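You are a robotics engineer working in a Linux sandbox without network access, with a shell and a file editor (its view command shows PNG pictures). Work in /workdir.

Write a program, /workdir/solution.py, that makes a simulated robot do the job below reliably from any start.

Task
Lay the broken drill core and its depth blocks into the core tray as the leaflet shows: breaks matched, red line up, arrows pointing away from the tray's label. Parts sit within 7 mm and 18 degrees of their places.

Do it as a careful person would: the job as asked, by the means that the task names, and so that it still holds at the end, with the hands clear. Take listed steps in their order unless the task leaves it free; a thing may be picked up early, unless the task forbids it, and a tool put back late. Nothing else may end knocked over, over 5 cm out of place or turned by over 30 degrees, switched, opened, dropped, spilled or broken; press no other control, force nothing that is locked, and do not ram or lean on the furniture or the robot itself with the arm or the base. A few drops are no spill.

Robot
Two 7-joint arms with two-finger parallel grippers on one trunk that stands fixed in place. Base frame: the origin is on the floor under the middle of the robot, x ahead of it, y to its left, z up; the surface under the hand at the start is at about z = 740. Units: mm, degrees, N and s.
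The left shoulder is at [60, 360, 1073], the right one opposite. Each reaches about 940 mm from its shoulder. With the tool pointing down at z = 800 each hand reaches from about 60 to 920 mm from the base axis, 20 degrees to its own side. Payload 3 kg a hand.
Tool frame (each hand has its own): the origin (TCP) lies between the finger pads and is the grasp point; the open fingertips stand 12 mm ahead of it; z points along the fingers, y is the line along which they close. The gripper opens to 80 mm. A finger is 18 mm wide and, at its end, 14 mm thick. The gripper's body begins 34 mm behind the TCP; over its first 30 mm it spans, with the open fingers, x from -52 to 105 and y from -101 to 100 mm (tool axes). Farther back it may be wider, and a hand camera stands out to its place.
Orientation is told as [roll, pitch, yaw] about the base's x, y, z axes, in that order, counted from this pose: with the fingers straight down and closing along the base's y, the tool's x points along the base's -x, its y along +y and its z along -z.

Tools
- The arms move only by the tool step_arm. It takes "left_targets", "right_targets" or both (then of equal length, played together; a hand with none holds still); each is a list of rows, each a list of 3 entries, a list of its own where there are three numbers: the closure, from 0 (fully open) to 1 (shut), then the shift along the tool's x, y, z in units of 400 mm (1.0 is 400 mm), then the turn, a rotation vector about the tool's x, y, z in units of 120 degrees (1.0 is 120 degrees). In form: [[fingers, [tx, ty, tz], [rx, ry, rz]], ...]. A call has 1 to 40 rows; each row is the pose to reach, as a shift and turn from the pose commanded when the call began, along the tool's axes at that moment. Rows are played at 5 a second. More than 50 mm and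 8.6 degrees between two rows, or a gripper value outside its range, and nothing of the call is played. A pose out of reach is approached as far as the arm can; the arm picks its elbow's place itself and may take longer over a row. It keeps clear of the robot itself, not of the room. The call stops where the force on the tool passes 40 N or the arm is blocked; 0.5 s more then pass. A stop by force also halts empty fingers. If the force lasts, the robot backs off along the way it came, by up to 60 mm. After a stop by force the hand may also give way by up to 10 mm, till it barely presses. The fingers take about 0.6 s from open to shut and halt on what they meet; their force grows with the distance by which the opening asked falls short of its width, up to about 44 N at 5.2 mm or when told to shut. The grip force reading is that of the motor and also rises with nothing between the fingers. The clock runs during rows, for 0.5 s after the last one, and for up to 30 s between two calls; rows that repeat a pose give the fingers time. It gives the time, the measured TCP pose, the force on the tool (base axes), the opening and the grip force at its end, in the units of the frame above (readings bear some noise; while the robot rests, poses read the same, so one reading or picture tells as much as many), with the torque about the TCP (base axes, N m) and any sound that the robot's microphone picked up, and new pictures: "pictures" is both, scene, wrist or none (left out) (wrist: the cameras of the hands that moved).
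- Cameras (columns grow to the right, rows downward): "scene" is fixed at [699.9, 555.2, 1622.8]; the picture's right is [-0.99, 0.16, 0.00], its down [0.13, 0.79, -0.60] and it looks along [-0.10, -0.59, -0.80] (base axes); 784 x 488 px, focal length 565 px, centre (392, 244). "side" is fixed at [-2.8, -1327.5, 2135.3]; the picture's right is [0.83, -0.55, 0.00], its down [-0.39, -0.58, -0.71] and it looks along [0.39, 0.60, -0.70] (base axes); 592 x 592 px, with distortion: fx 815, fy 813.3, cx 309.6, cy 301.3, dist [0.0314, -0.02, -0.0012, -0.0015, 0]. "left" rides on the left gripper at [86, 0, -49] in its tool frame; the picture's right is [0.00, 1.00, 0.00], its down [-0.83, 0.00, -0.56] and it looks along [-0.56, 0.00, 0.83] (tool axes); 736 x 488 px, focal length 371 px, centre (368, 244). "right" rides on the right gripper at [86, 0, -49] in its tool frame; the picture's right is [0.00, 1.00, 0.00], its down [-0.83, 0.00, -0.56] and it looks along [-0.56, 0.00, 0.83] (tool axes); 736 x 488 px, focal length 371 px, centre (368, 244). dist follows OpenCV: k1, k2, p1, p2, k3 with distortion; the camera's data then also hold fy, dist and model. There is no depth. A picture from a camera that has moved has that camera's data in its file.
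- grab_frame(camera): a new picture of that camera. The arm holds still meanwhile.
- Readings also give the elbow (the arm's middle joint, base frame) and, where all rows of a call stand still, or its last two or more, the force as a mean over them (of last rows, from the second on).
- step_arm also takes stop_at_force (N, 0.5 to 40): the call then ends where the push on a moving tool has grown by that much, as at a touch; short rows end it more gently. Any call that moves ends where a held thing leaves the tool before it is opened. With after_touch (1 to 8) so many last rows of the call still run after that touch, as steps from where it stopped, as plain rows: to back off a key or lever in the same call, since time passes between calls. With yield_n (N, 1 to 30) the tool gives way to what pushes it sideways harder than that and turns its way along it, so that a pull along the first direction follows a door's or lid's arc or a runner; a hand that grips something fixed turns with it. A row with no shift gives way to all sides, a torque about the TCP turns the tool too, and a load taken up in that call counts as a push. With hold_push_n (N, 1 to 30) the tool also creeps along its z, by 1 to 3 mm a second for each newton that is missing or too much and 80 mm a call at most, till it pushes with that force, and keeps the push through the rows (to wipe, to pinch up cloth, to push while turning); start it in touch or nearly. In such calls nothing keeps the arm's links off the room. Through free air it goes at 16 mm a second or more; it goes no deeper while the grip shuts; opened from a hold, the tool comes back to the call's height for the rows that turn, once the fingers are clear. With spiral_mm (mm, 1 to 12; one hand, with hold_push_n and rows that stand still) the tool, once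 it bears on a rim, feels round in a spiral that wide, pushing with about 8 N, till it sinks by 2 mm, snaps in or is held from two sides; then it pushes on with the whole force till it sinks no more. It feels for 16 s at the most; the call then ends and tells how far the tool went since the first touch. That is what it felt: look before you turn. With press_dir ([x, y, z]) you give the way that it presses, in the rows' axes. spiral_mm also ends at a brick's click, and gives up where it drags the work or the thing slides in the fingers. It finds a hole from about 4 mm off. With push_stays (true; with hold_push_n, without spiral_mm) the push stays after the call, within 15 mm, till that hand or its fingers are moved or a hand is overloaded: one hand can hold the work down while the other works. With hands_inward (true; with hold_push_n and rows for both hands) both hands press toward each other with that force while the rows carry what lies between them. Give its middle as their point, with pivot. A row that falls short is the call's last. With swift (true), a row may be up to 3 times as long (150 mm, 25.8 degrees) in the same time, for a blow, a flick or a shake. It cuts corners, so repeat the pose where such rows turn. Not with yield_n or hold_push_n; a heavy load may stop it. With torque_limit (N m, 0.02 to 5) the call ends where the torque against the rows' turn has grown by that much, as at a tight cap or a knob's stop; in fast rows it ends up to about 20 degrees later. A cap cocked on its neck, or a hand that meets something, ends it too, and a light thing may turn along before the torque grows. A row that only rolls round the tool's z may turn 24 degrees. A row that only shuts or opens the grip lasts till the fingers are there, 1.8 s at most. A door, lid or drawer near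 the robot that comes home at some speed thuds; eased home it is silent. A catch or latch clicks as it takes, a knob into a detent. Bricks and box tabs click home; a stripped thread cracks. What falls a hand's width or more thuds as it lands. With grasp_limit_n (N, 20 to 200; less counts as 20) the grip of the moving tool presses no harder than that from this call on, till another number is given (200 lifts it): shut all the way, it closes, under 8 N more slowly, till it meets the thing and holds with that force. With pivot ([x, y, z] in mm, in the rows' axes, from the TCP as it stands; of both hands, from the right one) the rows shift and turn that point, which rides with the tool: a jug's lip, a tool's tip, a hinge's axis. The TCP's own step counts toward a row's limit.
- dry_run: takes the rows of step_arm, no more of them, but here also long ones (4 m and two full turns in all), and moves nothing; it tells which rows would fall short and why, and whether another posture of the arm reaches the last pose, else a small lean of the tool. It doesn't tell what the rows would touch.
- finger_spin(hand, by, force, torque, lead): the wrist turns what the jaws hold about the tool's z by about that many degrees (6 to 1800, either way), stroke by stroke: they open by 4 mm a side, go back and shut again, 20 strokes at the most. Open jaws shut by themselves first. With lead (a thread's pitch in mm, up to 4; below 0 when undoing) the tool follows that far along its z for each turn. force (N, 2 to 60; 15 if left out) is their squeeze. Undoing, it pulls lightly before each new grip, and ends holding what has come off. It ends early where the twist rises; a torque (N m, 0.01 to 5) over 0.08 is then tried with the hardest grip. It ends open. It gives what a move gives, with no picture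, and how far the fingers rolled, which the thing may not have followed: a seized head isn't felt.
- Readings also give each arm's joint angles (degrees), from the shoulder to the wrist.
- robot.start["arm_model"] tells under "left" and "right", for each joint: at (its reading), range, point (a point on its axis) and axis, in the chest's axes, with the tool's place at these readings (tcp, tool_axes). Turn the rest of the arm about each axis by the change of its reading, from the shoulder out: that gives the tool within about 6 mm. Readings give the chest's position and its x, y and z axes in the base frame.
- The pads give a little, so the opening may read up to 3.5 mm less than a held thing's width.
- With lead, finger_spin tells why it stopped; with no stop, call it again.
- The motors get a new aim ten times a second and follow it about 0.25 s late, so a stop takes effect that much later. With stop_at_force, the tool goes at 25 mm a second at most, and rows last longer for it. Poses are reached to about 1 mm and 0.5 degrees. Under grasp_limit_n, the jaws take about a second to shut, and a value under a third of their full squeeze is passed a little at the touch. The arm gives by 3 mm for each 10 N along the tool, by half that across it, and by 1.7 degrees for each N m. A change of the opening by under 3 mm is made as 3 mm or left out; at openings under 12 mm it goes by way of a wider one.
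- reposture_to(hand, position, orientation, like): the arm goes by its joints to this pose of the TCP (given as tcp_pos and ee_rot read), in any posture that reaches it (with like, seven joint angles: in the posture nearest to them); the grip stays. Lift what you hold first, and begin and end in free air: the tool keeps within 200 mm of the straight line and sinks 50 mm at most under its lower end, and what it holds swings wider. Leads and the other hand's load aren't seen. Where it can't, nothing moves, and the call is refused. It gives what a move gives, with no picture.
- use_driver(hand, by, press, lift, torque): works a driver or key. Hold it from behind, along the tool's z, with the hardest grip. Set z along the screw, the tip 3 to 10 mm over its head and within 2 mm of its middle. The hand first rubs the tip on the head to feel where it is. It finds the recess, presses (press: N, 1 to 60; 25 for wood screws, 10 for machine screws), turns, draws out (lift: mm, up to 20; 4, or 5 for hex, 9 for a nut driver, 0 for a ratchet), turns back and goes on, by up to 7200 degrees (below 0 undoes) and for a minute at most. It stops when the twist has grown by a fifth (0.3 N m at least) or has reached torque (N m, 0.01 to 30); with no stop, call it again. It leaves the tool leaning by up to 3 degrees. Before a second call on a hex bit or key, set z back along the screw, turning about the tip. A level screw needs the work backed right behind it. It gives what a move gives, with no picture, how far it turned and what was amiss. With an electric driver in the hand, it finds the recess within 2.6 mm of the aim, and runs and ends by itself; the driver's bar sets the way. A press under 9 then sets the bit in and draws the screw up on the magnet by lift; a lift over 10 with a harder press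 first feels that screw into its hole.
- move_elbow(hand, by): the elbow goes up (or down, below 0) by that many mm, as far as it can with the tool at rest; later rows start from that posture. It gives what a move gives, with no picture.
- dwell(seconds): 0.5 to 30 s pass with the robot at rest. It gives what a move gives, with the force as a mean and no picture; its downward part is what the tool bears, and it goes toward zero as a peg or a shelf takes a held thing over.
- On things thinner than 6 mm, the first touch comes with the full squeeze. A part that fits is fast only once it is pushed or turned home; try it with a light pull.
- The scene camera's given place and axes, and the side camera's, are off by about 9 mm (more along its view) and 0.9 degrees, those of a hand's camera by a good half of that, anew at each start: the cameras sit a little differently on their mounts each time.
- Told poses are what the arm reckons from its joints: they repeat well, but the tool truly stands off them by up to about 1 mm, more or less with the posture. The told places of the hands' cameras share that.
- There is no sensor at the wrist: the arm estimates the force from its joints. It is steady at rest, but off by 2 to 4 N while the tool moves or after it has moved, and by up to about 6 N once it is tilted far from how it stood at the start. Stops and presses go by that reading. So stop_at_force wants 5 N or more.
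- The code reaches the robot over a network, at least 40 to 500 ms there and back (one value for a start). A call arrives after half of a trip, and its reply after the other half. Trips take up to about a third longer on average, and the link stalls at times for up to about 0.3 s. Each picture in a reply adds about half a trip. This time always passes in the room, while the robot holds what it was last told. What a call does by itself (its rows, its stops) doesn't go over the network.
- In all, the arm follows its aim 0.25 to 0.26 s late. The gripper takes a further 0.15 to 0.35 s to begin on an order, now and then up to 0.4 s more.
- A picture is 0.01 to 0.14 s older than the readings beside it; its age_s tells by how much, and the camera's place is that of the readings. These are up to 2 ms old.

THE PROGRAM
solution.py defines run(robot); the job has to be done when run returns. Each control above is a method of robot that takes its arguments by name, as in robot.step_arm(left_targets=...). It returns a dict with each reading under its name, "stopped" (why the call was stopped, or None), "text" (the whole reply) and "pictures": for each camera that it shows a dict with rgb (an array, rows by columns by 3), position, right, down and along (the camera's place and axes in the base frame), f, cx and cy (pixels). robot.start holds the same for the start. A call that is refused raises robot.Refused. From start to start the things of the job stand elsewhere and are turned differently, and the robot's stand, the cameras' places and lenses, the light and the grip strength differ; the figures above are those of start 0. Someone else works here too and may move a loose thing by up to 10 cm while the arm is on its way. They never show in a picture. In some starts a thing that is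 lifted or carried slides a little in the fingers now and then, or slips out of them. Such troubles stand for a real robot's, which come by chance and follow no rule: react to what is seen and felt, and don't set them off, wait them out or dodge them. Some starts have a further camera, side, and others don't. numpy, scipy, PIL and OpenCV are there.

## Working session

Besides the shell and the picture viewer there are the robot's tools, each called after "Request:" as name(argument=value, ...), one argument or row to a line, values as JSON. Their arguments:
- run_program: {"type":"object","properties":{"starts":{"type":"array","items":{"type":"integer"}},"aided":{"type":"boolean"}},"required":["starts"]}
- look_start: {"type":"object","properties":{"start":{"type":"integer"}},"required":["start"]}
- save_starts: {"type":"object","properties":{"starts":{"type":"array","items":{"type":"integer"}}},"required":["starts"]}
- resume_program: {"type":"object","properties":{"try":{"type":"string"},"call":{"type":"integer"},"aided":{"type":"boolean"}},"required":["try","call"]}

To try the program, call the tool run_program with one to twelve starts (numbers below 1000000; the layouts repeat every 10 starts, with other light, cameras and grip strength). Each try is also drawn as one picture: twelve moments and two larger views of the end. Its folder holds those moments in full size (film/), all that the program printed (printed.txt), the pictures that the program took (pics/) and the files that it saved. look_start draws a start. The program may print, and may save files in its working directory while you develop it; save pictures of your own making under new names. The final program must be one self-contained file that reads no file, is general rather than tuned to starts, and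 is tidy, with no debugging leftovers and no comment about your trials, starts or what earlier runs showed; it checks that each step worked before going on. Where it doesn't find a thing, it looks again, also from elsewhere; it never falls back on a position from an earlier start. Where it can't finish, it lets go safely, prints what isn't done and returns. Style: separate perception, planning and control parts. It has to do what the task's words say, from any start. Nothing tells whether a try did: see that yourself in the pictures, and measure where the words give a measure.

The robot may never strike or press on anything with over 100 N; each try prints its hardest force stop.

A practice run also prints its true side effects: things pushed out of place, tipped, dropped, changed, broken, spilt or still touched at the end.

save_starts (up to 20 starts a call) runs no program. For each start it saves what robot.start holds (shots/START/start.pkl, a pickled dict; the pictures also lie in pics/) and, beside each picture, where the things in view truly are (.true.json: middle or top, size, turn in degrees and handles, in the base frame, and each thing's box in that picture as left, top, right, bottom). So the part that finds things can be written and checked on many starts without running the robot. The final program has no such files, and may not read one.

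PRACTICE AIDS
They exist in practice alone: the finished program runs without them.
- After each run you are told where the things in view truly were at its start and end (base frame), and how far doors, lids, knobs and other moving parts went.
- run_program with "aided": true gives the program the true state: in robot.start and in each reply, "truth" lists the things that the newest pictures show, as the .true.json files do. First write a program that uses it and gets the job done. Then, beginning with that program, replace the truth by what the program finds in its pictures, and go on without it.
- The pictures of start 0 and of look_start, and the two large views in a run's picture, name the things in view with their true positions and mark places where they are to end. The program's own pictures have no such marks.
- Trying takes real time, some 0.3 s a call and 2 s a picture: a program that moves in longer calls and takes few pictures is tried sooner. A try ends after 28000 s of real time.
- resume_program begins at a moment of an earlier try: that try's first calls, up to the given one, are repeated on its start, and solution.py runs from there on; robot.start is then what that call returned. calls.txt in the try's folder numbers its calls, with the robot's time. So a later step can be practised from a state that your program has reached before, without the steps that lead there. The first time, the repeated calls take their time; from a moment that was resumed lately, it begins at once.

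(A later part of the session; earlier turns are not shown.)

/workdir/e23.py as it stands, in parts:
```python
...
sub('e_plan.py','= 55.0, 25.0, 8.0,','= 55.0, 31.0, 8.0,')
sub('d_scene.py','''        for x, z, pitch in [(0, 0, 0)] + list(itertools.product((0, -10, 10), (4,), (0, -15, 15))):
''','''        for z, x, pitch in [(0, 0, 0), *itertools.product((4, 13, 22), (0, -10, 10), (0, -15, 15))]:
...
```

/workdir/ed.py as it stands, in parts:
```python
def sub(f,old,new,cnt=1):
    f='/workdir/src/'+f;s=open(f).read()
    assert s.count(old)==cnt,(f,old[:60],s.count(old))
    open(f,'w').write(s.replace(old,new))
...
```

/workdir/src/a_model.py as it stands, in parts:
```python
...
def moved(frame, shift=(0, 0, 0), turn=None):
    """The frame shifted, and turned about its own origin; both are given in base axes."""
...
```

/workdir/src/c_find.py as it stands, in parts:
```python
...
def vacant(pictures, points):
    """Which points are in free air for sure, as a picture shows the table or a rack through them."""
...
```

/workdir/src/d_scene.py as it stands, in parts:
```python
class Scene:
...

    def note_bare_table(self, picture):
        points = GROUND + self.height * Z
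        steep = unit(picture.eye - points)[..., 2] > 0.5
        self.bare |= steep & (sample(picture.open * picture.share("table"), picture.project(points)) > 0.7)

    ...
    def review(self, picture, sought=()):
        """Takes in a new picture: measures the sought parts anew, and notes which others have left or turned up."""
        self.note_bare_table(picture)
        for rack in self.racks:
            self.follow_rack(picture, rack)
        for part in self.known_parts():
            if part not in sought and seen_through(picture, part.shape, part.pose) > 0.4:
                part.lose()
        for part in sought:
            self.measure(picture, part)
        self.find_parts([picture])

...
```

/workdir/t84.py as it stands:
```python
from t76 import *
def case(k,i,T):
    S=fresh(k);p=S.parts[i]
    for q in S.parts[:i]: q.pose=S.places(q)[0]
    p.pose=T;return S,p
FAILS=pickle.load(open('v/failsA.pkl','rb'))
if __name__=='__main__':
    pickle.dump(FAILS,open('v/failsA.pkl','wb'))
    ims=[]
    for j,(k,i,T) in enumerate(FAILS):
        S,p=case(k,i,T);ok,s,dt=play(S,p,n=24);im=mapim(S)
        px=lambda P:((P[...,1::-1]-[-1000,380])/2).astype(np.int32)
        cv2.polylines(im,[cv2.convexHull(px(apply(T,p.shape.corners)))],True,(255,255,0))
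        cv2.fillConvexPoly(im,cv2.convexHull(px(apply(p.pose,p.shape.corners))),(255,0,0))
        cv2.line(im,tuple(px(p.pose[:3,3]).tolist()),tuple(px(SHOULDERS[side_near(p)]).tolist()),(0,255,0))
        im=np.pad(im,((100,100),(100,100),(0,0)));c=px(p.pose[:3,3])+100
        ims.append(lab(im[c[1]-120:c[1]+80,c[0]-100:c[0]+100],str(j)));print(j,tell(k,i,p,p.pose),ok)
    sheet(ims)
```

View /workdir/v/a.png

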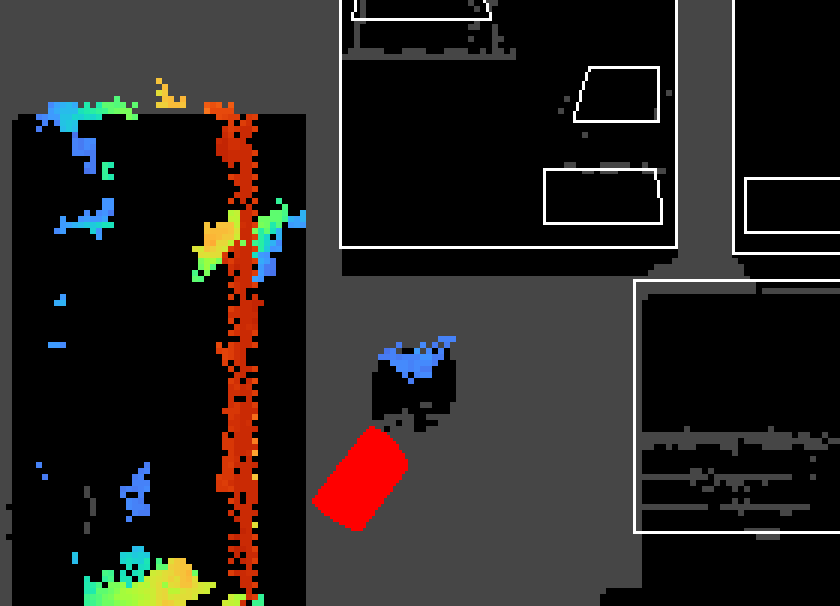

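```bash
cd /workdir && cat src/c_find.py
```

```text
# ======================================================================================
# Perception: finding things
# ======================================================================================

CELL = 4.0
GROUND = grid(np.arange(380, 1040, CELL), np.arange(-1000, 760, CELL), [0])[:, :, 0]


def usual_table_colour(pictures, height):
    """The table's colour in a camera: that which best explains the commonest colours in its pictures."""
    points = GROUND[::2, ::2].reshape(-1, 3) + height * Z
    colours = np.concatenate([sample(log_colours(picture.rgb, 1.5), picture.project(points))[picture.shows(points)]
                              for picture in pictures])
    tints, casts = cKDTree(colours[:, :2]), grid(np.arange(-0.1, 0.3, 0.01), np.arange(-0.4, 0, 0.01)).reshape(-1, 2)
    counts = [tints.query_ball_point(casts + COLOURS[name][0][0][:2], 0.025, return_length=True)
              for name in ("table", "pale", "tray", "wood")]
    middle = casts[np.sqrt(counts).sum(axis=0).argmax()]
    for _ in range(3):
        middle = np.median(colours[tints.query_ball_point(middle[:2], 0.03)], axis=0)
    return middle


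def ground_map(pictures, colour, height):
    """How much of a colour the pictures show at each cell of a level plane."""
    return seen_share(pictures, [picture.share(colour) for picture in pictures], GROUND + height * Z)


def peaks_of(scores, least, apart):
    """The cells of a map's peaks, best first."""
    scores = scores.copy()
    while scores.max() > least:
        cell = np.unravel_index(scores.argmax(), scores.shape)
        yield cell
        scores[norm(GROUND - GROUND[cell]) < apart] = least


def board_guesses(pictures, shape, height):
    """For each flat thing like the tray that may lie on the table, its rough poses at four quarter turns."""
    shares = ground_map(pictures, shape.colour, height + 14) - ground_map(pictures, "table", height + 14)
    cells = grid(*[np.arange(-54, 55) * CELL] * 2, [0])[:, :, 0]
    scores = []
    for yaw in range(0, 180, 2):
        outside = (np.abs(local(pose(yaw=yaw), cells)) - shape.high)[..., :2].max(axis=-1) - 6
        weights = np.clip(-outside / CELL, -1, 1) * np.clip((24 - outside) / CELL, 0, 1)
        scores.append(cv2.filter2D(shares, -1, weights / weights.clip(0).sum()))
    scores = np.array(scores)
    for peak in peaks_of(scores.max(axis=0), 0.45, 200):
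        near = norm(GROUND - GROUND[peak]) < 40
        yaws = 2 * scores[:, peak[0], peak[1]].argmax() + np.arange(0, 360, 90)
        yield [pose(GROUND[near][scores[yaw % 180 // 2][near].argmax()] + height * Z, yaw) for yaw in yaws]


def spots_like(pictures, shape, height):
    """Places where the pictures show a patch of a part's colour amid the table, a rack or the tray."""
    radii = norm(grid(*[np.arange(-17, 18) * CELL] * 2))
    disc, ring = np.exp(-0.5 * (radii / 11) ** 2), (radii > 45) & (radii < 68)
    points, scores = GROUND + (height + 20) * Z, 0.0
    for picture in pictures:
        pixels = picture.project(points)
        shown = sample(picture.open, pixels) * (unit(picture.eye - points)[..., 2] > 0.42)
        own = shown * sample(picture.body(shape), pixels)
        seen, around, ground = (cv2.filter2D(image, -1, ring / ring.sum())
                                for image in (shown, own, shown * sample(picture.share("ground"), pixels)))
        seen = np.maximum(seen, 0.3)
        patch = cv2.filter2D(own, -1, disc / disc.sum()) - around / seen
        scores = np.maximum(scores, patch * np.minimum(2 * ground / seen, 1))
    return [points[cell] for cell in itertools.islice(peaks_of(scores, 0.4, 45), 24)]


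def overlap(pictures, shape, frame, scale=1.0, covers=()):
    """The area of a shape's outline in the pictures, less some convex covers', and how much of it has its colour."""
    bodies, total = [apply(frame, shape.corners * scale), *covers], np.zeros(2)
    for picture in pictures:
        outlines = [cv2.convexHull((8 * picture.project(corners)).astype(np.int32))[:, 0] for corners in bodies]
        low, high = (outlines[0].min(axis=0) // 8).clip(0), (outlines[0].max(axis=0) // 8 + 2).clip(0)
        window = np.s_[low[1]:high[1], low[0]:high[0]]
        if picture.open[window].size:
            mask = np.zeros_like(picture.open[window])
            for outline in outlines:
                cv2.fillConvexPoly(mask, outline - 8 * low, int(outline is outlines[0]), shift=3)
            mask *= picture.open[window]
            pixel = local(picture.pose, frame[:3, 3])[2] / picture.focal
            total += np.array([mask.sum(), (mask * picture.body(shape)[window]).sum()]) * pixel ** 2
    return total / len(pictures)


def contrast(pictures, shape, frame, others=()):
    """How much more of a shape's colour lies within its outline than just outside it, from 0 to 1.

    Neighbours are left out where they are tall enough to hide the shape, or have its colour.
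    """
    covers = [apply(other.pose, prism.corners)
              for other in others if other.distance(frame[None, :3, 3], 70)[0] < 70
              for prism in other.shape.prisms if np.ptp(prism.corners[:, 2]) > 25 or other.shape.colour == shape.colour]
    inner = overlap(pictures, shape, frame, 1.0, covers)
    outer = overlap(pictures, shape, frame, 1 + 8 / shape.high, covers) - inner
    return inner[1] / max(inner[0], 200) - outer[1] / max(outer[0], 200)


def match_outline(pictures, shape, frames):
    """Takes the best of some attitudes, and shifts and turns it until it covers the most of the shape's colour."""
    def gain(frame):
        return overlap(pictures, shape, frame) @ [-0.5, 1]

    best = frames[0]
    axes = [X, Y] + [unit(picture.eye - best[:3, 3]) for picture in pictures[:-1]]
    for size in (8, 4, 2):
        if size > 2:
            best = max([best] + [moved(frame, (best - frame)[:3, 3]) for frame in frames], key=gain)
        most = gain(best)
        steps = [(sign * size * axis, None) for axis in axes for sign in (1, -1)]
        steps += [(0, sign * 2 * size * Z) for sign in (1, -1)]
        for _ in range(6):
            before = most
            for step in steps:
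                trial = moved(best, *step)
                if (value := gain(trial)) > most:
                    best, most = trial, value
            if most == before:
                break
    return best


def mark_hidden(pictures, frame):
    return all(unit(local(frame, picture.eye))[2] < 0.2 for picture in pictures)


def match_mark(pictures, shape, frame):
    """Rolls a core's pose until its mark lies on the red in the pictures, or is out of sight if they show none."""
    frames = frame @ np.array([pose((x, 0, 0), roll=roll) for roll in range(-180, 180, 3) for x in (-3, 0, 3)])
    points, scores = apply(frames, shape.mark), 0.0
    for picture in pictures:
        plain = picture.camera.table_colour[0] + COLOURS[shape.colour][0][0][0]
        redness = np.clip((picture.colours()[..., 0] / 3 - plain) / 0.4, 0, 1) * picture.body(shape)
        facing = dot(unit(picture.eye - frames[:, :3, 3]), frames[:, :3, 2])
        scores += np.clip(2 * facing, 0, 1) * sample(picture.open * (redness - 0.25), picture.project(points)).mean(1)
        scores -= 0.01 * facing
    return frames[scores.argmax()]


def best_views(pictures, shape, spot):
    """Up to three pictures from different places that show a patch of the shape's colour well."""
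    def worth(picture):
        middle, around = (picture.project(spot + size * np.array([X, -X, Y, -Y])) for size in (10, 40))
        own = (sample(picture.body(shape), middle) * sample(picture.open, middle)).mean()
        sight = picture.eye - spot
        return (own * (0.2 + sample(picture.open, around).mean()) / norm(sight)) ** 2 * sight[2]

    views = []
    for picture in sorted(pictures, key=worth, reverse=True):
        if all(norm(picture.eye - view.eye) > 60 and worth(picture) > 0.15 * worth(view) for view in views):
            views.append(picture)
    return views[:3]


def seen_through(picture, shape, frame):
    """The share of a part's top through which the picture shows the ground; near 0 if the part is there."""
    points = apply(frame, 0.75 * shape.skin)
    pixels = picture.project(points[points[:, 2] >= np.percentile(points[:, 2], 70)])
    ground, own = sample(picture.share("ground"), pixels), sample(picture.body(shape), pixels)
    return (sample(picture.open, pixels) * np.minimum(ground, 1 - own)).mean()


def fit_part(views, shape, guess, others, **options):
    """Like fit, with a score that also weighs the part's colour and how much of it is in view."""
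    frame, score, count = fit(views, shape, guess, others, **options)
    shown = max(view.shows(apply(frame, shape.skin)).mean() for view in views)
    return Fit(frame, score * max(contrast(views, shape, frame, others), 0) * np.clip(2 * shown - 0.6, 0, 1), count)


def print_seen(picture, shape, frame):
    """How plainly a block shows its four digits where it should, from 0 to 1."""
    eye = unit(local(frame, picture.eye))
    points = grid([np.sign(eye[0]) * shape.high[0]], np.arange(-13.5, 14), [2.5, 6.5, 8, 9.5, 11, 12.5, 16.5])
    levels = sample(picture.colours()[..., 2], picture.project(apply(frame, points))).reshape(4, 7, -1).mean(axis=1)
    darkness = np.minimum(levels[:, 0], levels[:, -1]) - levels[:, 1:-1].mean(axis=1)
    return np.clip(darkness.min() / 0.08, 0, 1) * (abs(eye[0]) > 0.2)


def rough_poses(views, shape, spot, attitudes):
    """The poses in which a part's outline matches the patch of colour at a spot.

    A lying core's roll is told by its mark; where that is out of sight, several rolls are given.
    """
    for rest in attitudes:
        guess = match_outline(views, shape, [pose(spot, yaw) @ moved(rest, -20 * Z) for yaw in range(0, 360, 20)])
        if contrast(views, shape, guess) < 0.4:
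            continue
        if isinstance(shape, Block) or tilt_of(rest) > 85:
            yield guess
            continue
        for frame in (match_mark(views, shape, guess @ pose(yaw=yaw)) for yaw in (0, 180)):
            if mark_hidden(views, frame):
                yield from (match_outline(views, shape, [frame @ pose(roll=roll)]) for roll in (-72, -24, 24, 72))
            else:
                yield match_mark(views, shape, match_outline(views, shape, [frame]))


def textured(grey):
    return np.abs(cv2.Sobel(cv2.GaussianBlur(np.log(grey + np.float32(30)), (0, 0), 1), -1, 1, 0)) > 0.12


def stereo_points(first, second, third, known):
    """Points on the textured surfaces in pictures taken side by side, but for those on known convex bodies.

    The first two pictures are matched with each other, and the third has to bear each match out.
    """
    right, base = unit(second.eye - first.eye), norm(second.eye - first.eye)
    down = unit(np.cross(first.pose[:3, 2], right))
    pixels = grid(*map(np.arange, first.open.shape))[..., ::-1] - first.centre
    rays = pixels @ [right, down] + first.focal * np.cross(right, down)
    greys = [sample(cv2.GaussianBlur(picture.rgb[..., 1], (0, 0), 0.8), picture.project(picture.eye + rays))
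             for picture in (first, second)]
    matcher = cv2.StereoSGBM_create(0, 96, 5, 200, 800, disp12MaxDiff=1, uniquenessRatio=20,
                                    speckleWindowSize=150, speckleRange=1)
    disparity = matcher.compute(*(np.pad(grey, ((0, 0), (96, 0))) for grey in greys))[:, 96:] / 16
    matched = textured(greys[0]) & (800 * disparity > first.focal * base)
    points = first.eye + rays[matched] * base / disparity[matched][:, None]
    points = points[::len(points) // 30000 + 1]
    keep = sample(cv2.dilate(np.float32(textured(third.rgb[..., 1])), np.ones((3, 3))), third.project(points)) > 0.5
    for picture in (first, second, third):
        keep &= sample(cv2.erode(picture.open - picture.mask(known), np.ones((25, 25))), picture.project(points)) > 0.99
    colours = [sample(picture.colours(), picture.project(points)) for picture in (first, second)]
    return points[keep & (norm(colours[0] - colours[1]) < 0.2)]


def vacant(pictures, points):
    """Which points are in free air for sure, as a picture shows the table or a rack through them."""
    result = np.zeros(points.shape[:-1], bool)
    for picture in pictures:
        ground = cv2.erode(picture.open * (picture.share("table") + picture.share("wood")), np.ones((7, 7)))
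        result |= sample(ground, picture.project(points)) > 0.8
    return result


def find_leaflet(pictures, tray):
    """The leaflet's stand: the sloping plane beyond the tray on which all pictures agree about the print; or None."""
    def plane(step):
        return pose(tray[:3, 3] + (step[0], 0, 80), step[1] - 90, 0, LEAFLET_SLOPE)

    def accord(step):
        points, details = apply(plane(step), patch), []
        for picture, grey in zip(pictures, greys):
            pixels = picture.project(points)
            slopes = cv2.Sobel(cv2.GaussianBlur(sample(grey, pixels), (0, 0), 1.5), -1, 0, 1)
            details.append(np.tanh(4.5 * slopes) * cv2.erode(sample(picture.open, pixels), np.ones((7, 7))))
        return np.square(sum(details)).sum() / (np.square(details).sum() + 1e-6)

    patch = grid(np.arange(-150, 150, 3), np.arange(-60, 60, 3), [0])[:, :, 0]
    greys = [cv2.GaussianBlur(picture.colours()[..., 2], (0, 0), 1.5) for picture in pictures]
    steps = grid(np.arange(130, 290, 4), np.arange(-20, 21, 4)).reshape(-1, 2)
    accords = [accord(step) for step in steps]
    if max(accords) < 1.5 * np.median(accords):
        return None
    frame = plane(max(steps[np.argmax(accords)] + grid(*[np.arange(-3, 4)] * 2).reshape(-1, 2), key=accord))
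    frame = frame @ pose((0, (tray[2, 3] - frame[2, 3]) / frame[2, 1], 0))
    along = np.arange(-450, 450, 2)
    runs = ndimage.label(vacant(pictures, apply(frame, grid(along, np.arange(24, 120, 3), [0]))).mean((1, 2)) < 0.6)[0]
    along = along[runs == runs[len(runs) // 2]]
    return Thing(leaflet_stand(along[[0, -1]]), frame @ pose(roll=-LEAFLET_SLOPE))
```

```bash
cd /workdir && cat src/b_percept.py | sed -n 1,140p
```

```text
# ======================================================================================
# Perception: pictures and colours
# ======================================================================================

# log(red / green), log(blue / green) and log brightness, less the table's: mean, then spread.
# Things that take on their surroundings' tint in shade have a second entry for that.
COLOURS = {
    "table": [((-0.003, 0.005, 0.05), (0.018, 0.026, 0.25)), ((0.008, -0.015, -0.55), (0.017, 0.024, 0.3))],
    "pale": [((-0.052, 0.097, 0.2), (0.02, 0.028, 0.3)), ((-0.036, 0.066, -0.4), (0.02, 0.028, 0.25))],
    "tray": [((-0.166, 0.24, 0.15), (0.022, 0.028, 0.28)), ((-0.155, 0.235, -0.5), (0.03, 0.04, 0.3))],
    "wood": [((0.135, -0.105, -0.2), (0.032, 0.042, 0.3)), ((0.2, -0.18, -0.85), (0.05, 0.06, 0.35))],
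    "laterite": [((0.41, -0.27, -0.45), (0.05, 0.07, 0.33)), ((0.37, -0.24, -1.25), (0.04, 0.06, 0.25))],
    "sandstone": [((0.077, -0.185, -0.12), (0.022, 0.032, 0.33))],
    "marl": [((-0.168, -0.04, -0.38), (0.03, 0.04, 0.35))],
    "basalt": [((-0.063, 0.178, -0.75), (0.028, 0.033, 0.3)), ((-0.01, 0.12, -1.5), (0.035, 0.04, 0.3))],
    "granite": [((0.2, 0.06, -0.2), (0.04, 0.035, 0.33)), ((0.25, 0.0, -1.1), (0.035, 0.04, 0.35))],
    "yellow": [((0.125, -1.03, -0.2), (0.05, 0.25, 0.35))],
    "green": [((-0.65, -0.235, -0.55), (0.16, 0.07, 0.35))],
    "red": [((0.85, 0.06, -0.45), (0.17, 0.1, 0.35))],
}


def log_colours(rgb, blur):
    logs = np.log(cv2.GaussianBlur(rgb.astype(np.float32), (0, 0), blur) + 4)
    return np.dstack([logs[..., 0] - logs[..., 1], logs[..., 2] - logs[..., 1], logs.mean(axis=2)])


def likelihood(values, mean, spread):
    squares = np.square((values - np.float32(mean)) / np.float32(spread)) @ np.ones(3, np.float32)
    return np.exp(-0.5 * np.minimum(squares, 80)) / float(np.prod(spread))


def sample(image, pixels):
    """The image's values at pixel places given in any array shape; 0 outside it."""
    count = pixels.size // 2
    rows = np.zeros((count // 64 + 1, 64, 2), np.float32)
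    rows.reshape(-1, 2)[:count] = pixels.reshape(-1, 2)
    values = cv2.remap(image, rows, None, cv2.INTER_LINEAR).reshape((-1,) + image.shape[2:])
    return values[:count].reshape(pixels.shape[:-1] + image.shape[2:])


def packed(shares):
    """An image of values from 0 to 1 in little memory."""
    return zlib.compress((shares * 50).round().astype(np.uint8), 1)


def unpacked(data):
    return np.frombuffer(zlib.decompress(data), np.uint8) / np.float32(50)


class Camera:
    """What is learnt of a hand camera: how it sits off its told pose, and how the table looks in it."""

    def __init__(self):
        self.mount, self.table_colour = pose(), None


class Picture:
    """A hand camera's picture. covers are the corner sets of what rides with the hand and blocks the view."""

    def __init__(self, shot, camera, covers):
        self.rgb, self.camera, self.covers = shot["rgb"], camera, covers
        self.focal, self.centre = shot["f"], np.array([shot["cx"], shot["cy"]]) - 0.5
        self.told = pose(shot["position"])
        self.told[:3, :3] = Rotation.from_matrix(
            np.column_stack([shot["right"], shot["down"], shot["along"]])).as_matrix()
        self.locate()

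    def locate(self):
        """Takes over the camera's calibration."""
        self.pose = self.told @ self.camera.mount
        self.eye = self.pose[:3, 3]
        self.open = 1 - cv2.dilate(self.mask(self.covers), np.ones((9, 9)))

    def cover(self, corners):
        self.covers.append(corners)
        self.locate()

    def project(self, points):
        seen = local(self.pose, points)
        pixels = self.focal * seen[..., :2] / np.maximum(seen[..., 2:], 1.0) + self.centre
        return np.where(seen[..., 2:] > 0, pixels, 1e3 * seen[..., :2]).clip(-2e4, 2e4)

    def mask(self, corner_sets):
        """1 where any of these convex bodies shows."""
        image = np.zeros(self.rgb.shape[:2], np.float32)
        for corners in corner_sets:
            if (local(self.pose, corners)[:, 2] > 0).all():
                cv2.fillConvexPoly(image, cv2.convexHull(self.project(corners).round().astype(np.int32)), 1)
        return image

    def shows(self, points):
        return sample(self.open, self.project(points)) > 0.99

    @functools.lru_cache(maxsize=4)
    def colours(self):
        return log_colours(self.rgb, 0.6) * np.float32([3, 3, 1])

    def maps(self):
        """The packed maps of how likely each pixel is to show each colour, or any ground that parts lie on."""
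        values = log_colours(self.rgb, 1.0) - np.float32(self.camera.table_colour)
        odds = {name: sum(likelihood(values, *entry) for entry in entries) for name, entries in COLOURS.items()}
        total = sum(odds.values()) + 0.3
        odds["ground"] = odds["table"] + odds["wood"] + odds["tray"]
        return {name: packed(odd / total) for name, odd in odds.items()}

    def share(self, colour):
        return unpacked(self.maps[colour]).reshape(self.open.shape)

    def body(self, shape):
        """For each pixel, how likely it is to show a thing like this, with its red mark if it has one."""
        key = "marked " + shape.colour if len(shape.mark_edges) else shape.colour
        if key not in self.maps:
            own = self.share(shape.colour)
            marked = own + np.minimum(self.share("red"), cv2.dilate(own, np.ones((51, 51))))
            self.maps[key] = packed(cv2.morphologyEx(marked, cv2.MORPH_CLOSE, np.ones((7, 7))))
        return self.share(key)


def seen_share(pictures, images, points):
    """The mean of the images at these points, over the pictures that show them."""
    total = count = 0.0
    for picture, image in zip(pictures, images):
        pixels = picture.project(points)
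        weight = sample(picture.open, pixels)
        total, count = total + weight * sample(image, pixels), count + weight
    return total / np.maximum(count, 0.5)


# ======================================================================================
# Perception: fitting a shape to the edges in pictures
# ======================================================================================

Edges = namedtuple("Edges", "points normals targets weights")
Fit = namedtuple("Fit", "pose score count")
NO_FIT, score_of = Fit(None, 0.0, 0), operator.attrgetter("score")
```

```bash
cd /workdir && cat ed.py mkresf.py src/only.py src/debug.py; python - <<'EOF'
from ed import *
sub('d_scene.py','''    def note_bare_table(self, picture):
''','''    def forget_clutter(self, picture):
        """Forgets low clutter through which a picture shows the table; it was a part that has since been moved."""
        points = self.clutter.data
        self.clutter = cKDTree(points[(points[:, 2] > self.height + 45) | ~vacant([picture], points)])

    def note_bare_table(self, picture):
''')
sub('d_scene.py','''        self.note_bare_table(picture)
        for rack in self.racks:''','''        self.note_bare_table(picture)
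        self.forget_clutter(picture)
        for rack in self.racks:''')
EOF
python mkresf.py 055_start107 7 src/only.py
```

```text
def sub(f,old,new,cnt=1):
    f='/workdir/src/'+f;s=open(f).read()
    assert s.count(old)==cnt,(f,old[:60],s.count(old))
    open(f,'w').write(s.replace(old,new))
def between(f,a,b,new):
    f='/workdir/src/'+f;s=open(f).read()
    assert s.count(a)==1,(f,a,s.count(a))
    i=s.index(a);j=s.index(b,i+1) if b else len(s)
    open(f,'w').write(s[:i]+new+s[j:])
"""python mkresf.py RUN NLAID extra.py: like mkres.py for a final-build run, with the first NLAID parts at their places"""
from fin import *
F=Final(sys.argv[1]);S=F.scene();n=int(sys.argv[2])
for p in S.parts[:n]: p.pose=S.places(p)[0]
snap=dict(tray=S.tray.pose,racks=[r.pose for r in S.racks],parts=[p.pose for p in S.parts],held=[False]*16)
class Run:
    def __init__(s,name):
        s.looks=[dict(scene=snap)];s.d=dict(survey=dict(snap,bare=S.bare,obst=S.clutter.data,leaflet=(S.leaflet.shape.prisms[0].ends,S.leaflet.pose)),cams={k:c.__dict__ for k,c in F.cams.items()})
    def idx(s,n): return 0
exec(open('mkres.py').read().replace('from dev import *',''))

_undone=Job.undone
Job.undone=lambda s:[p for p in _undone(s) if p.name in('short marl piece',)]
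_wrap(Arm,'feel',lambda a,r,*t:a.pose[0,3]>850 and log('   feel',_t(a.pose),'aim',[x[:3,3] for x in t],'F',np.array(_S['last'][a.side+'_wrist_force'])))
_wrap(Planner,'rake_move',_move('plan'))


import pickle,time,traceback,copy
np.set_printoptions(precision=1,suppress=True,linewidth=200)
_LOG=open('log.txt','w');_S=dict(clock=0,n=0,job=None,truth={},looks=[],t0=time.time())
def log(*a): print('%3d %5.0f'%(_S['n'],_S['clock']),*a,file=_LOG,flush=True)
def _d(T): return 'None' if T is None else '%s%s'%(T[:3,3],angles_of(T))
def _t(T): return '%s yaw %.0f tilt %.0f lean %.0f'%(T[:3,3],angles_of(T@FINGERS_DOWN)[0],np.degrees(np.arccos(-T[2,2].clip(-1,1))),np.degrees(np.arcsin(T[2,1])))
def _snap(S): return dict(tray=S.tray.pose,racks=[r.pose for r in S.racks],parts=[p.pose for p in S.parts],held=[p.held for p in S.parts])
class _Robot:
    def __init__(s,r): s.r,s.start,s.Refused=r,r.start,r.Refused
    def __getattr__(s,name):
        def call(**k):
            try: o=getattr(s.r,name)(**k)
            except s.Refused as e: log('   REFUSED',name,str(e)[:200]);raise
            _S['n']+=1;_S['clock']=o.get('clock',_S['clock']);_S['last']=o
            if o.get('truth'): _S['truth']={t['name']:t for t in (o['truth']['things'] if isinstance(o['truth'],dict) else o['truth'])}
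            _S.setdefault('all',{}).update(_S['truth'])
            extra=[l for l in o['text'].split('\n') if l and not l.startswith(('clock','left_','right_','chest','left joints','right joints','taken','stops so far','stopped'))]
            if extra or o['stopped']: log('   !',str(o['stopped'])[:90],str(extra)[:200])
            for k in SIDES: _S['q5']=max(_S.get('q5',0),abs(o.get(k+'_joint angles',[0]*7)[4]))
            if _S['n']==900: raise RuntimeError('dev cap on calls')
            return o
        return call
def _wrap(cls,name,after=None,before=None):
    f=getattr(cls,name)
    def g(self,*a,**k):
        b=before(self,*a) if before else None
        t=time.time();r=f(self,*a,**k);_S['dt']=time.time()-t;_S['b']=b
        if after: after(self,r,*a)
        return r
    setattr(cls,name,g)
def _err(part,T):
    t=_S['truth'].get(part.name)
    if t is None or T is None: return ''
    c=apply(T,(part.shape.low+part.shape.high)/2)
    return 'ERR %s %.0f'%(c-t['centre'],wrapped(2*(angles_of(T)[0]-t['yaw']))/2)+(' tilt %s'%t['tilt'] if t.get('tilt') else '')
def _look(a,p):
    o=_S['last'];sh={k:v for k,v in o['pictures'][a.side].items() if k!='rgb'}
    _S['looks'].append(dict(n=_S['n'],side=a.side,tool=a.pose,gap=a.gap,shot=sh,covers=list(p.covers),scene=_snap(_S['job'].scene),truth=_S['truth']))
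_wrap(Arm,'look',_look)
_wrap(Arm,'unflip',lambda a,r:log('   UNFLIP',a.side,a.joints))
_wrap(Arm,'reposture',lambda a,r,*k:(abs(_S['b'][4])>60 or abs(_S['b'][2])>60 or abs(_S['last'][a.side+'_joint angles'][2])>20) and log('   unwind',a.side,_S['b'],_S['last'][a.side+'_joint angles']),lambda a,*k:_S['last'].get(a.side+'_joint angles',[0]*7))
_wrap(Arm,'follow',lambda a,r,path:r or log('   short',a.side,_t(a.pose),'aim',_t(path[-1]),'q',np.round(_S['last'][a.side+'_joint angles'])))
_wrap(Arm,'grip',lambda a,r,o:log('   grip',a.side[0],round(o),'gap',a.gap,_t(a.pose),'F',np.array(_S['last'][a.side+'_wrist_force'])))
def _survey(j,r,*a):
    S=j.scene;log('survey',r,_d(S.tray.pose),len(S.racks),'racks, leaflet',S.leaflet and (inverse(S.tray.pose)@S.leaflet.pose)[:3,3],'missing',[p.name for p in S.parts if p.pose is None],'%.0fs'%_S['dt'])
    if r: _S['survey']=dict(_snap(S),bare=S.bare.copy(),obst=S.clutter.data,leaflet=S.leaflet and (S.leaflet.shape.prisms[0].ends,S.leaflet.pose))
_wrap(Job,'survey',_survey)
_wrap(Job,'lay',before=lambda j,p:log('LAY',p.name,_d(p.pose)))
_wrap(Job,'search',lambda j,r,p:log('  SEARCHED',p.name,r))
_wrap(Job,'inspect',before=lambda j:log('INSPECT'))
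def _move(tag):
    def f(pl,m,*a):
        if not m.side: return log(' ',tag,'NO MOVE')
        if tag=='plan' or m.cost>8: log(' ',tag,m.part.name,m.side,'%.1f'%m.cost,m.kind.__name__[:5],'open %.0f lift %.1f'%(m.opening,m.lift),'GOAL' if pl.scene.misfit(m.part,m.end)[0]<1 else 'REST '+_d(m.end),'%.1fs'%_S['dt'])
    return f
for _n,_g in(('next_move','plan'),('refined','refined'),('release','release')): _wrap(Planner,_n,_move(_g))
_wrap(Planner,'route',lambda p,r,*a:(r is None or _S['dt']>2) and log('  route',r is not None,'%.1fs'%_S['dt'],_t(a[1]),'->',_t(a[2])))
def _measure(S,r,pic,p):
    near=S.misfit(p)[0]<25
    log('   measure',p.name,('PLACE '+_d(min((inverse(q)@p.pose for q in S.places(p)),key=lambda T:norm(turn_of(T))))) if near else _d(p.pose),_err(p,p.pose),'scores',np.array(_S['scores'])*10)
_wrap(Scene,'measure',_measure,lambda *a:_S.update(scores=[]))
for _n in('fit_lying','best_fit'): _wrap(Scene,_n,lambda S,r,*a:_S.setdefault('scores',[]).append(r.score))
_wrap(Scene,'measure_grasp',lambda S,r,pic,p,tool,g:log('   hold',_d(g@inverse(r)),_err(p,tool@inverse(r))))
_wrap(Scene,'measure_tray',lambda S,r,pic:log('   tray',True,_d(S.tray.pose)))
def _review(S,r,*a):
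    for p,T in zip(S.parts,_S['rb']):
        if (T is None)!=(p.pose is None): log('   LOST' if p.pose is None else '   FOUND',p.name,_d(p.pose),_err(p,p.pose))
_wrap(Scene,'review',_review,lambda S,*a:_S.update(rb=[p.pose for p in S.parts]))
_wrap(Job,'__init__',lambda j,r,*a:_S.update(job=j))
_run=run
def run(robot):
    try: _run(_Robot(robot))
    except Exception: log(traceback.format_exc());raise
    finally:
        import resource
        j=_S['job'];log('END real %.0fs cpu %.0fs %d MB'%(time.time()-_S['t0'],time.process_time(),resource.getrusage(0).ru_maxrss/1024),'worst seen',np.max([j.scene.misfit(p) for p in j.scene.parts],axis=0),'max q5',_S.get('q5'))
        pickle.dump(dict(looks=_S['looks'],survey=_S.get('survey'),end=_snap(j.scene),cams={s:a.camera.__dict__ for s,a in j.arms.items()}),open('state.pkl','wb'))
2182 solution.py
```

Request:
resume_program(
  try="055_start107",
  call=156,
)

```text
start 107: the program ran to its end; ended at 675 s after 159 calls; force stops 0; side effects: none; picture: runs/059_start107/film.png
truly, at the start (base frame, mm): yellow depth block middle [552.0, -144.0, 760.0], turned 154.0 degrees; short laterite piece middle [549.0, -389.0, 758.0], turned -39.0 degrees; long laterite piece middle [548.0, 293.0, 758.0], turned -125.0 degrees; short sandstone piece middle [537.0, 156.0, 758.0], turned -127.0 degrees; long sandstone piece middle [548.0, -487.0, 758.0], turned -52.0 degrees; green depth block middle [540.0, -54.0, 760.0], turned -92.0 degrees; long marl piece middle [632.0, 221.0, 766.0], turned -90.0 degrees; short marl piece middle [877.0, -532.0, 758.0], turned -83.0 degrees; long limestone piece middle [632.0, -526.0, 766.0], turned 90.0 degrees; short limestone piece middle [858.0, 323.0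, 758.0], turned 88.0 degrees; red depth block middle [564.0, 39.0, 760.0], turned 5.0 degrees; short basalt piece middle [700.0, -397.0, 766.0], turned -90.0 degrees; long basalt piece middle [700.0, 106.0, 766.0], turned -90.0 degrees; short granite piece middle [768.0, 240.0, 766.0], turned 90.0 degrees; long granite piece middle [768.0, -406.0, 766.0], turned -90.0 degrees; white depth block middle [548.0, -266.0, 760.0], turned 92.0 degrees
truly, at the end (base frame, mm): yellow depth block middle [773.0, -17.0, 765.0], turned 91.0 degrees; short laterite piece middle [774.0, -59.0, 763.0], turned -90.0 degrees; long laterite piece middle [773.0, -129.0, 763.0], turned -90.0 degrees; short sandstone piece middle [773.0, -199.0, 763.0], turned -90.0 degrees; long sandstone piece middle [774.0, -263.0, 763.0], turned -90.0 degrees; green depth block middle [715.0, -16.0, 765.0], turned -90.0 degrees; long marl piece middle [716.0, -75.0, 763.0], turned -90.0 degrees; short marl piece middle [946.0, -579.0, 758.0], turned -35.0 degrees; long limestone piece middle [555.0, -147.0, 758.0], turned -1.0 degrees; short limestone piece middle [858.0, 323.0, 758.0], turned 88.0 degrees; red depth block middle [564.0, 39.0, 760.0], turned 5.0 degrees; short basalt piece middle [700.0, -397.0, 766.0], turned -90.0 degrees; long basalt piece middle [700.0, 106.0, 766.0], turned -90.0 degrees; short granite piece middle [768.0, 240.0, 766.0], turned 90.0 degrees; long granite piece middle [768.0, -406.0, 766.0], turned -90.0 degrees; white depth block middle [548.0, -266.0, 760.0], turned 92.0 degrees
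The long limestone piece slipped out of the hand.
Not done: the short marl piece is not at its place in the tray.
```

```bash
cd /workdir && grep -v "PLACE\|tray True\|SEARCHED" runs/059_start107/log.txt | cut -c1-200 | head -50; cat pv.py
```

```text
  2   337    measure long limestone piece [ 631.8 -527.2  765.9][89.9  0.   1.8]  scores [10.  10.2 10.2]
  4   340    measure short basalt piece [ 698.4 -393.9  767.9][-89.8   0.2   0.1]  scores [7.8 7.8 7.8 7.8 5.7 7.8 7.8 5.8 8.3 3.5 2.1 2.  0.9 0.7 1.3 0.8 0.8 0.9 1.1 1.2 8.3]
  4   340    measure white depth block [ 547.1 -266.6  759.9][92.2  0.   0. ]  scores [10. 10. 10.]
  7   349    measure red depth block [563.5  38.4 759.9][5.2 0.  0. ]  scores [9.1 9.1 9.1]
 20   380    FOUND short marl piece [ 957.4 -567.   757.9][-36.8  -0.  109.5] 
 20   380 LAY short marl piece [ 957.4 -567.   757.9][-36.8  -0.  109.5]
 20   380   plan NO MOVE
 20   380   plan long limestone piece right 3.6 squar open 44 lift 0.0 REST [ 552.  -144.   757.9][ 0. -0.  0.] 4.5s
 22   390    measure long limestone piece [ 631.9 -526.5  765.9][89.6 -0.   0.9]  scores [8.7 8.7 9. ]
 24   396    grip r 0 gap 35.5 [ 632.  -526.8  775.8] yaw 89 tilt 1 lean 1 F [-0.1  0.2  3.3]
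 28   405    hold [-0.5 -0.1  0.7][ 0.3  0.3 -0.8] 
 30   409    grip r 44 gap 44.5 [ 552.3 -143.4  767.1] yaw -0 tilt 1 lean 1 F [-1.  -2.9  0.3]
 32   411    measure long limestone piece [ 553.1 -143.7  757.9][-0.2 -0.  -0.1]  scores [9.1 9.1 9.1]
 32   411   plan NO MOVE
 32   411   plan long limestone piece right 7.9 end_g open 44 lift 0.0 REST [ 923.7 -534.1  803.1][147.  -14.   -0.1] 1.5s
 34   416    measure long limestone piece [ 552.9 -143.8  757.9][-0.3  0.  -0.1]  scores [7.5 7.5 7.5 7.5 3.8 7.5]
 36   421    grip r 0 gap 35.8 [ 581.4 -144.   763.8] yaw -4 tilt 40 lean -5 F [-0.5  0.1  0.9]
 37   423    ! stopped in row 4 (right hand): the held thing left the tool; the commanded pose is now the []
 38   424 INSPECT
 42   431    FOUND long limestone piece [ 553.1 -147.3  757.9][-0.2 -0.  -0.1] 
 45   440    measure short marl piece [ 957.8 -566.7  757.9][-36.5  -0.  111.3]  scores [10.4 10.4  9.3]
 45   440   plan NO MOVE
 45   440   plan long limestone piece right 7.8 end_g open 44 lift 0.0 REST [ 924.  -533.8  803.1][147.  -14.   -0.1] 1.4s
 47   447    measure long limestone piece [ 554.2 -147.1  757.9][-1.   0.  -0.1]  scores [7.2 7.2 7.2 7.2 3.3 7.2]
 49   453    grip r 0 gap 35.8 [ 582.4 -147.2  764. ] yaw -5 tilt 40 lean -5 F [-0.2  1.  -0.2]
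 53   463    measure short marl piece [ 957.5 -566.6  757.9][-36.7  -0.  106.4]  scores [10.2 10.5  9.3]
 53   463   plan NO MOVE
 53   463   release long limestone piece right 62.4 end_g open 44 lift 0.0 REST [ 971.2 -561.2  802.9][123.3 -17.   -0.1] 0.0s
 57   474    feel [ 881.3 -547.1  811.7] yaw 144 tilt 27 lean -5 aim [array([ 901.7, -519.9,  812.7]), array([ 881.4, -547.2,  808.7])] F [-1.2 -1.6  3.4]
 61   484    measure short marl piece [ 947.5 -579.8  757.9][-34.6  -0.  158.9]  scores [9.1 9.1 8.1]
 61   484   plan NO MOVE
 61   484   release NO MOVE
 64   493    hold [-0.3  0.1  2.4][-0.   4.4 -2.9] 
 67   499    grip r 44 gap 43.8 [ 582.1 -147.7  763.9] yaw -3 tilt 36 lean -2 F [-2.  -0.5  0.9]
 69   500    measure long limestone piece [ 554.4 -148.1  757.9][-1.8  0.  -0.8]  scores [6.9 6.9 6.9 6.9 3.3 6.9]
 69   500   plan NO MOVE
 69   500   plan NO MOVE
 69   500 INSPECT
 73   509   plan NO MOVE
 73   509   plan NO MOVE
 73   509 INSPECT
 78   518 LAY short marl piece [ 947.5 -579.8  757.9][-34.6  -0.  158.9]
 78   518   plan NO MOVE
 78   518   plan NO MOVE
 78   518 INSPECT
 82   526   plan NO MOVE
 82   526   plan NO MOVE
 82   526 INSPECT
 86   534   plan NO MOVE
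 86   534   plan NO MOVE
from dev import *
ims=[];s=float(sys.argv[1])
for a in sys.argv[2:]:
    r,*ns=a.split(',');R=Run(r)
    for n in ns:
        i=min(range(len(R.looks)),key=lambda i:abs(R.looks[i]['n']-int(n)));im=cv2.resize(R.pic(i).rgb,None,fx=s,fy=s,interpolation=cv2.INTER_AREA)
        cv2.putText(im,str(R.looks[i]['n']),(5,20),0,.7,(255,255,0),2);ims.append(im)
k=min(len(ims),int(1250/ims[0].shape[1]))
while len(ims)%k: ims.append(ims[0]*0)
cv2.imwrite('v/a.png',np.vstack([np.hstack(ims[i:i+k]) for i in range(0,len(ims),k)])[...,::-1])
```

```bash
cd /workdir && sed -i 's/^import pickle$/S.clutter=cKDTree(S.clutter.data[norm(S.clutter.data-(877,-532,758))>50])/' t89.py && echo 'print(play(S,p,n=24))' >> t89.py && python t89.py; cat sim.py; python pv.py .8 059,20,45,53,61
```

```text
Raking(way=array([-27.22,  20.37,   0.  ]), spot=array([ 987.99, -590.82,  773.88]), heading=array([ 0.73, -0.55, -0.  ]), slope=17)
  long laterite piece 83.0 n 2880 reach 28 4 room ok 0 finger 16 arm 1
      [ 930. -554.  819.] 38.0 [36.5  2.1  5.2] -0.77 4.3 inf
      [ 930. -554.  819.] 38.0 [36.5  2.1  5.2] -0.77 4.3 inf
      [ 921. -575.  819.] 34.0 [36.5  0.9  5.5] -0.77 4.9 inf
  long sandstone piece 86.5 n 2880 reach 54 3 room ok 0 finger 16 arm 2
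      [ 927. -552.  820.] 38.0 [38.2  2.1  5.2] -0.77 3.2 inf
      [ 927. -552.  820.] 38.0 [38.2  2.1  5.2] -0.77 3.2 inf
      [ 918. -573.  820.] 33.0 [38.2  0.4  5.6] -0.77 3.3 inf
  long marl piece 84.2 n 2880 reach 40 4 room ok 0 finger 16 arm 4
      [ 921. -568.  820.] 34.0 [-37.1  -0.9   5.5] 0.77 4.3 inf
      [ 921. -569.  820.] 35.0 [-37.1  -1.3   5.5] 0.77 4.4 inf
      [ 922. -568.  820.] 33.0 [-37.1  -0.4   5.6] 0.77 4.4 inf
  long limestone piece 80.5 n 2880 reach 2 6 room ok 0 finger 16 arm -3
      [ 932. -555.  818.] 37.0 [35.2  2.1  5.2] -0.77 5.9 inf
      [ 932. -555.  818.] 37.0 [35.2  2.1  5.2] -0.77 5.9 inf
  long basalt piece 76.4 no reach
  long granite piece 76.6 no reach
Raking(way=array([-20.37, -27.22,   0.  ]), spot=array([ 952.69, -552.73,  775.9 ]), heading=array([ 0.97, -0.22, -0.  ]), slope=14)
  long laterite piece 83.0 n 2880 reach 776 1 room ok 314 finger 16 arm 16
      [ 891. -518.  818.] 20.0 [36.5  1.4  5.7] -0.5 0.7 0.3976087455254883
      [ 891. -518.  818.] 20.0 [36.5  1.4  5.7] -0.5 0.7 0.3976087455254883
      [ 882. -563.  818.] 20.0 [36.5 -1.4  5.7] -0.5 0.8 inf
  long sandstone piece 86.5 n 2880 reach 817 1 room ok 340 finger 16 arm 16
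      [ 879. -539.  819.] 16.0 [38.2  0.   5.9] -0.5 0.6 inf
      [ 888. -515.  819.] 18.0 [38.2  0.9  5.8] -0.5 0.6 0.03730187109435771
      [ 888. -515.  819.] 18.0 [38.2  0.9  5.8] -0.5 0.6 0.03730187109435771
  long marl piece 84.2 n 2880 reach 791 1 room ok 332 finger 16 arm 16
      [ 880. -557.  818.] 20.0 [-37.1   1.4   5.7] 0.5 0.7 inf
      [ 880. -558.  818.] 18.0 [-37.1   0.9   5.8] 0.5 0.7 inf
      [ 882. -560.  818.] 20.0 [37.1 -1.4  5.7] -0.5 0.8 inf
  long limestone piece 80.5 n 2880 reach 731 1 room ok 308 finger 16 arm 16
      [ 884. -557.  817.] 22.0 [-35.2   1.8   5.6] 0.5 0.8 inf
      [ 884. -557.  817.] 20.0 [-35.2   1.4   5.7] 0.5 0.9 inf
      [ 895. -517.  817.] 22.0 [35.2  1.8  5.6] -0.5 0.9 1.3829716825207963
  long basalt piece 76.4 n 2880 reach 683 1 room ok 280 finger 16 arm 16
      [ 887. -555.  816.] 24.0 [-33.2   1.8   5.6] 0.5 1.0 inf
      [ 890. -535.  816.] 26.0 [-33.2   0.    6. ] 0.64 1.1 inf
      [ 897. -536.  815.] 26.0 [-26.2   0.    6. ] 0.64 1.1 inf
  long granite piece 76.6 n 2880 reach 613 1 room ok 238 finger 16 arm 16
      [ 891. -538.  816.] 26.0 [-33.3   0.    6. ] 0.64 1.1 inf
      [ 890. -539.  816.] 26.0 [33.3  0.   6. ] -0.64 1.1 inf
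      [ 889. -560.  816.] 26.0 [-33.3   0.    6. ] 0.64 1.1 inf
0 [4.12] 30.0 42.03252932337504
10 [4.12] 30.0 47.99791774660253
20 [4.12] 30.0 53.9688118823757
34 [4.12] 30.0 62.34476682524675
51 [4.12] 30.0 72.4880152864218
68 [4.12] 30.0 82.7100903048863
(False, '*r4(568,-200 t0) rake8 NONE', 8.919086694717407)
# offline planner simulator: tumbled parts
from dev import *
RUNS=['014_start10','016_start21','014_start12','016_start23','012_start4','016_start25','015_start16','015_start17','015_start18','016_start9']
def fresh(k):
    R=Run(RUNS[k]);S=R.scene()
    for i in range(20,40):
        for p,T in zip(S.parts,R.looks[i]['scene']['parts']):
            if p.pose is None: p.pose=T
    for p in S.parts: S.clutter=cKDTree(S.clutter.data[p.distance(S.clutter.data,30)>25])
    return S
def settle(S,p,T):
    if S.misfit(p,T)[0]<1: return T
    r=p.shape.rests_near(T)[0];yaw=angles_of(T@inverse(r))[0]
    return pose((T[0,3],T[1,3],S.height+S.floor_under(T)),yaw)@r
def after_roll(m): return stroked(m.part,STROKE*unit((m.end-m.part.pose)[:3,3]*(1,1,0)))
def play(S,p,verbose=False,n=9):
    P=Planner(S);out=[];t=time.time()
    for k in range(n):
        m=P.next_move(p)
        if not m.side: m=P.rake_move(p)
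        if m.kind is end_grasps:
            keep,m.part.pose=m.part.pose,None;w=P.next_raking(m,p)[0];m.part.pose=keep
            if w is None: out.append('NOWAY');break
            out.append(('hook' if abs(w@p.pose[:3,0])>9 else 'rake')+'%.0f'%m.cost);p.pose=stroked(p,w);continue
        if not m.side: out.append('NONE');break
        m.part.pose=after_roll(m) if m.kind is touches else settle(S,m.part,m.end)
        if m.kind is touches: out.append('roll')
        out.append('%s%s%.0f%s'%('' if m.part is p else '*',m.side[0].upper() if m.kind is skew_grasps else m.side[0],m.cost,'' if S.misfit(m.part)[0]<1 else '(%.0f,%.0f t%.0f)'%(*m.part.pose[:2,3],tilt_of(m.part.pose))))
        if S.misfit(p)[0]<1 and S.misfit(p)[1]<8: break
    return bool(S.misfit(p)[0]<1 and S.misfit(p)[1]<8),' '.join(out),time.time()-t
if __name__=='__main__':
    rng=np.random.default_rng(int(sys.argv[1]));kind=sys.argv[2];bad=0
    for k in range(10):
      for rep in range(int(sys.argv[3])):
        S=fresh(k);idx=[i for i,p in enumerate(S.parts) if isinstance(p.shape,Block)==(kind!='core')]
        i=rng.choice(idx);p=S.parts[i]
        for q in S.parts[:i]: q.pose=S.places(q)[0]
        a,b=p.pose[:3,3],S.places(p)[0][:3,3]
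        if kind=='core': att=p.shape.rests[rng.integers(20)] if rng.random()<.6 else pose((0,0,p.shape.length/2),0,90,rng.uniform(0,360))
        else: att=p.shape.rests[rng.choice([1,2,3,2,3,4,5,6])]
        for _ in range(300):
            c=a+(b-a)*rng.random()+rng.normal(0,25,3);c[2]=S.height
            T=pose(c,rng.uniform(0,360))@att
            if kind=='table' and S.floor_under(T): continue
            T=S.let_down(p.shape,T,T[:3,3]+300*Z)
            if S.gap_to_edge(T)>15 and S.gap_to_things(p,apply(T,p.shape.skin),5)>(-1.6 if S.floor_under(T) else 1): break
        p.pose=T;ok,s,dt=play(S,p);bad+=not ok
        print(k,p.name[:12],T[:3,3].round(),angles_of(T).round(),'OK' if ok else 'FAIL',s,'%.0fs'%dt,flush=True)
    print('bad',bad)
```

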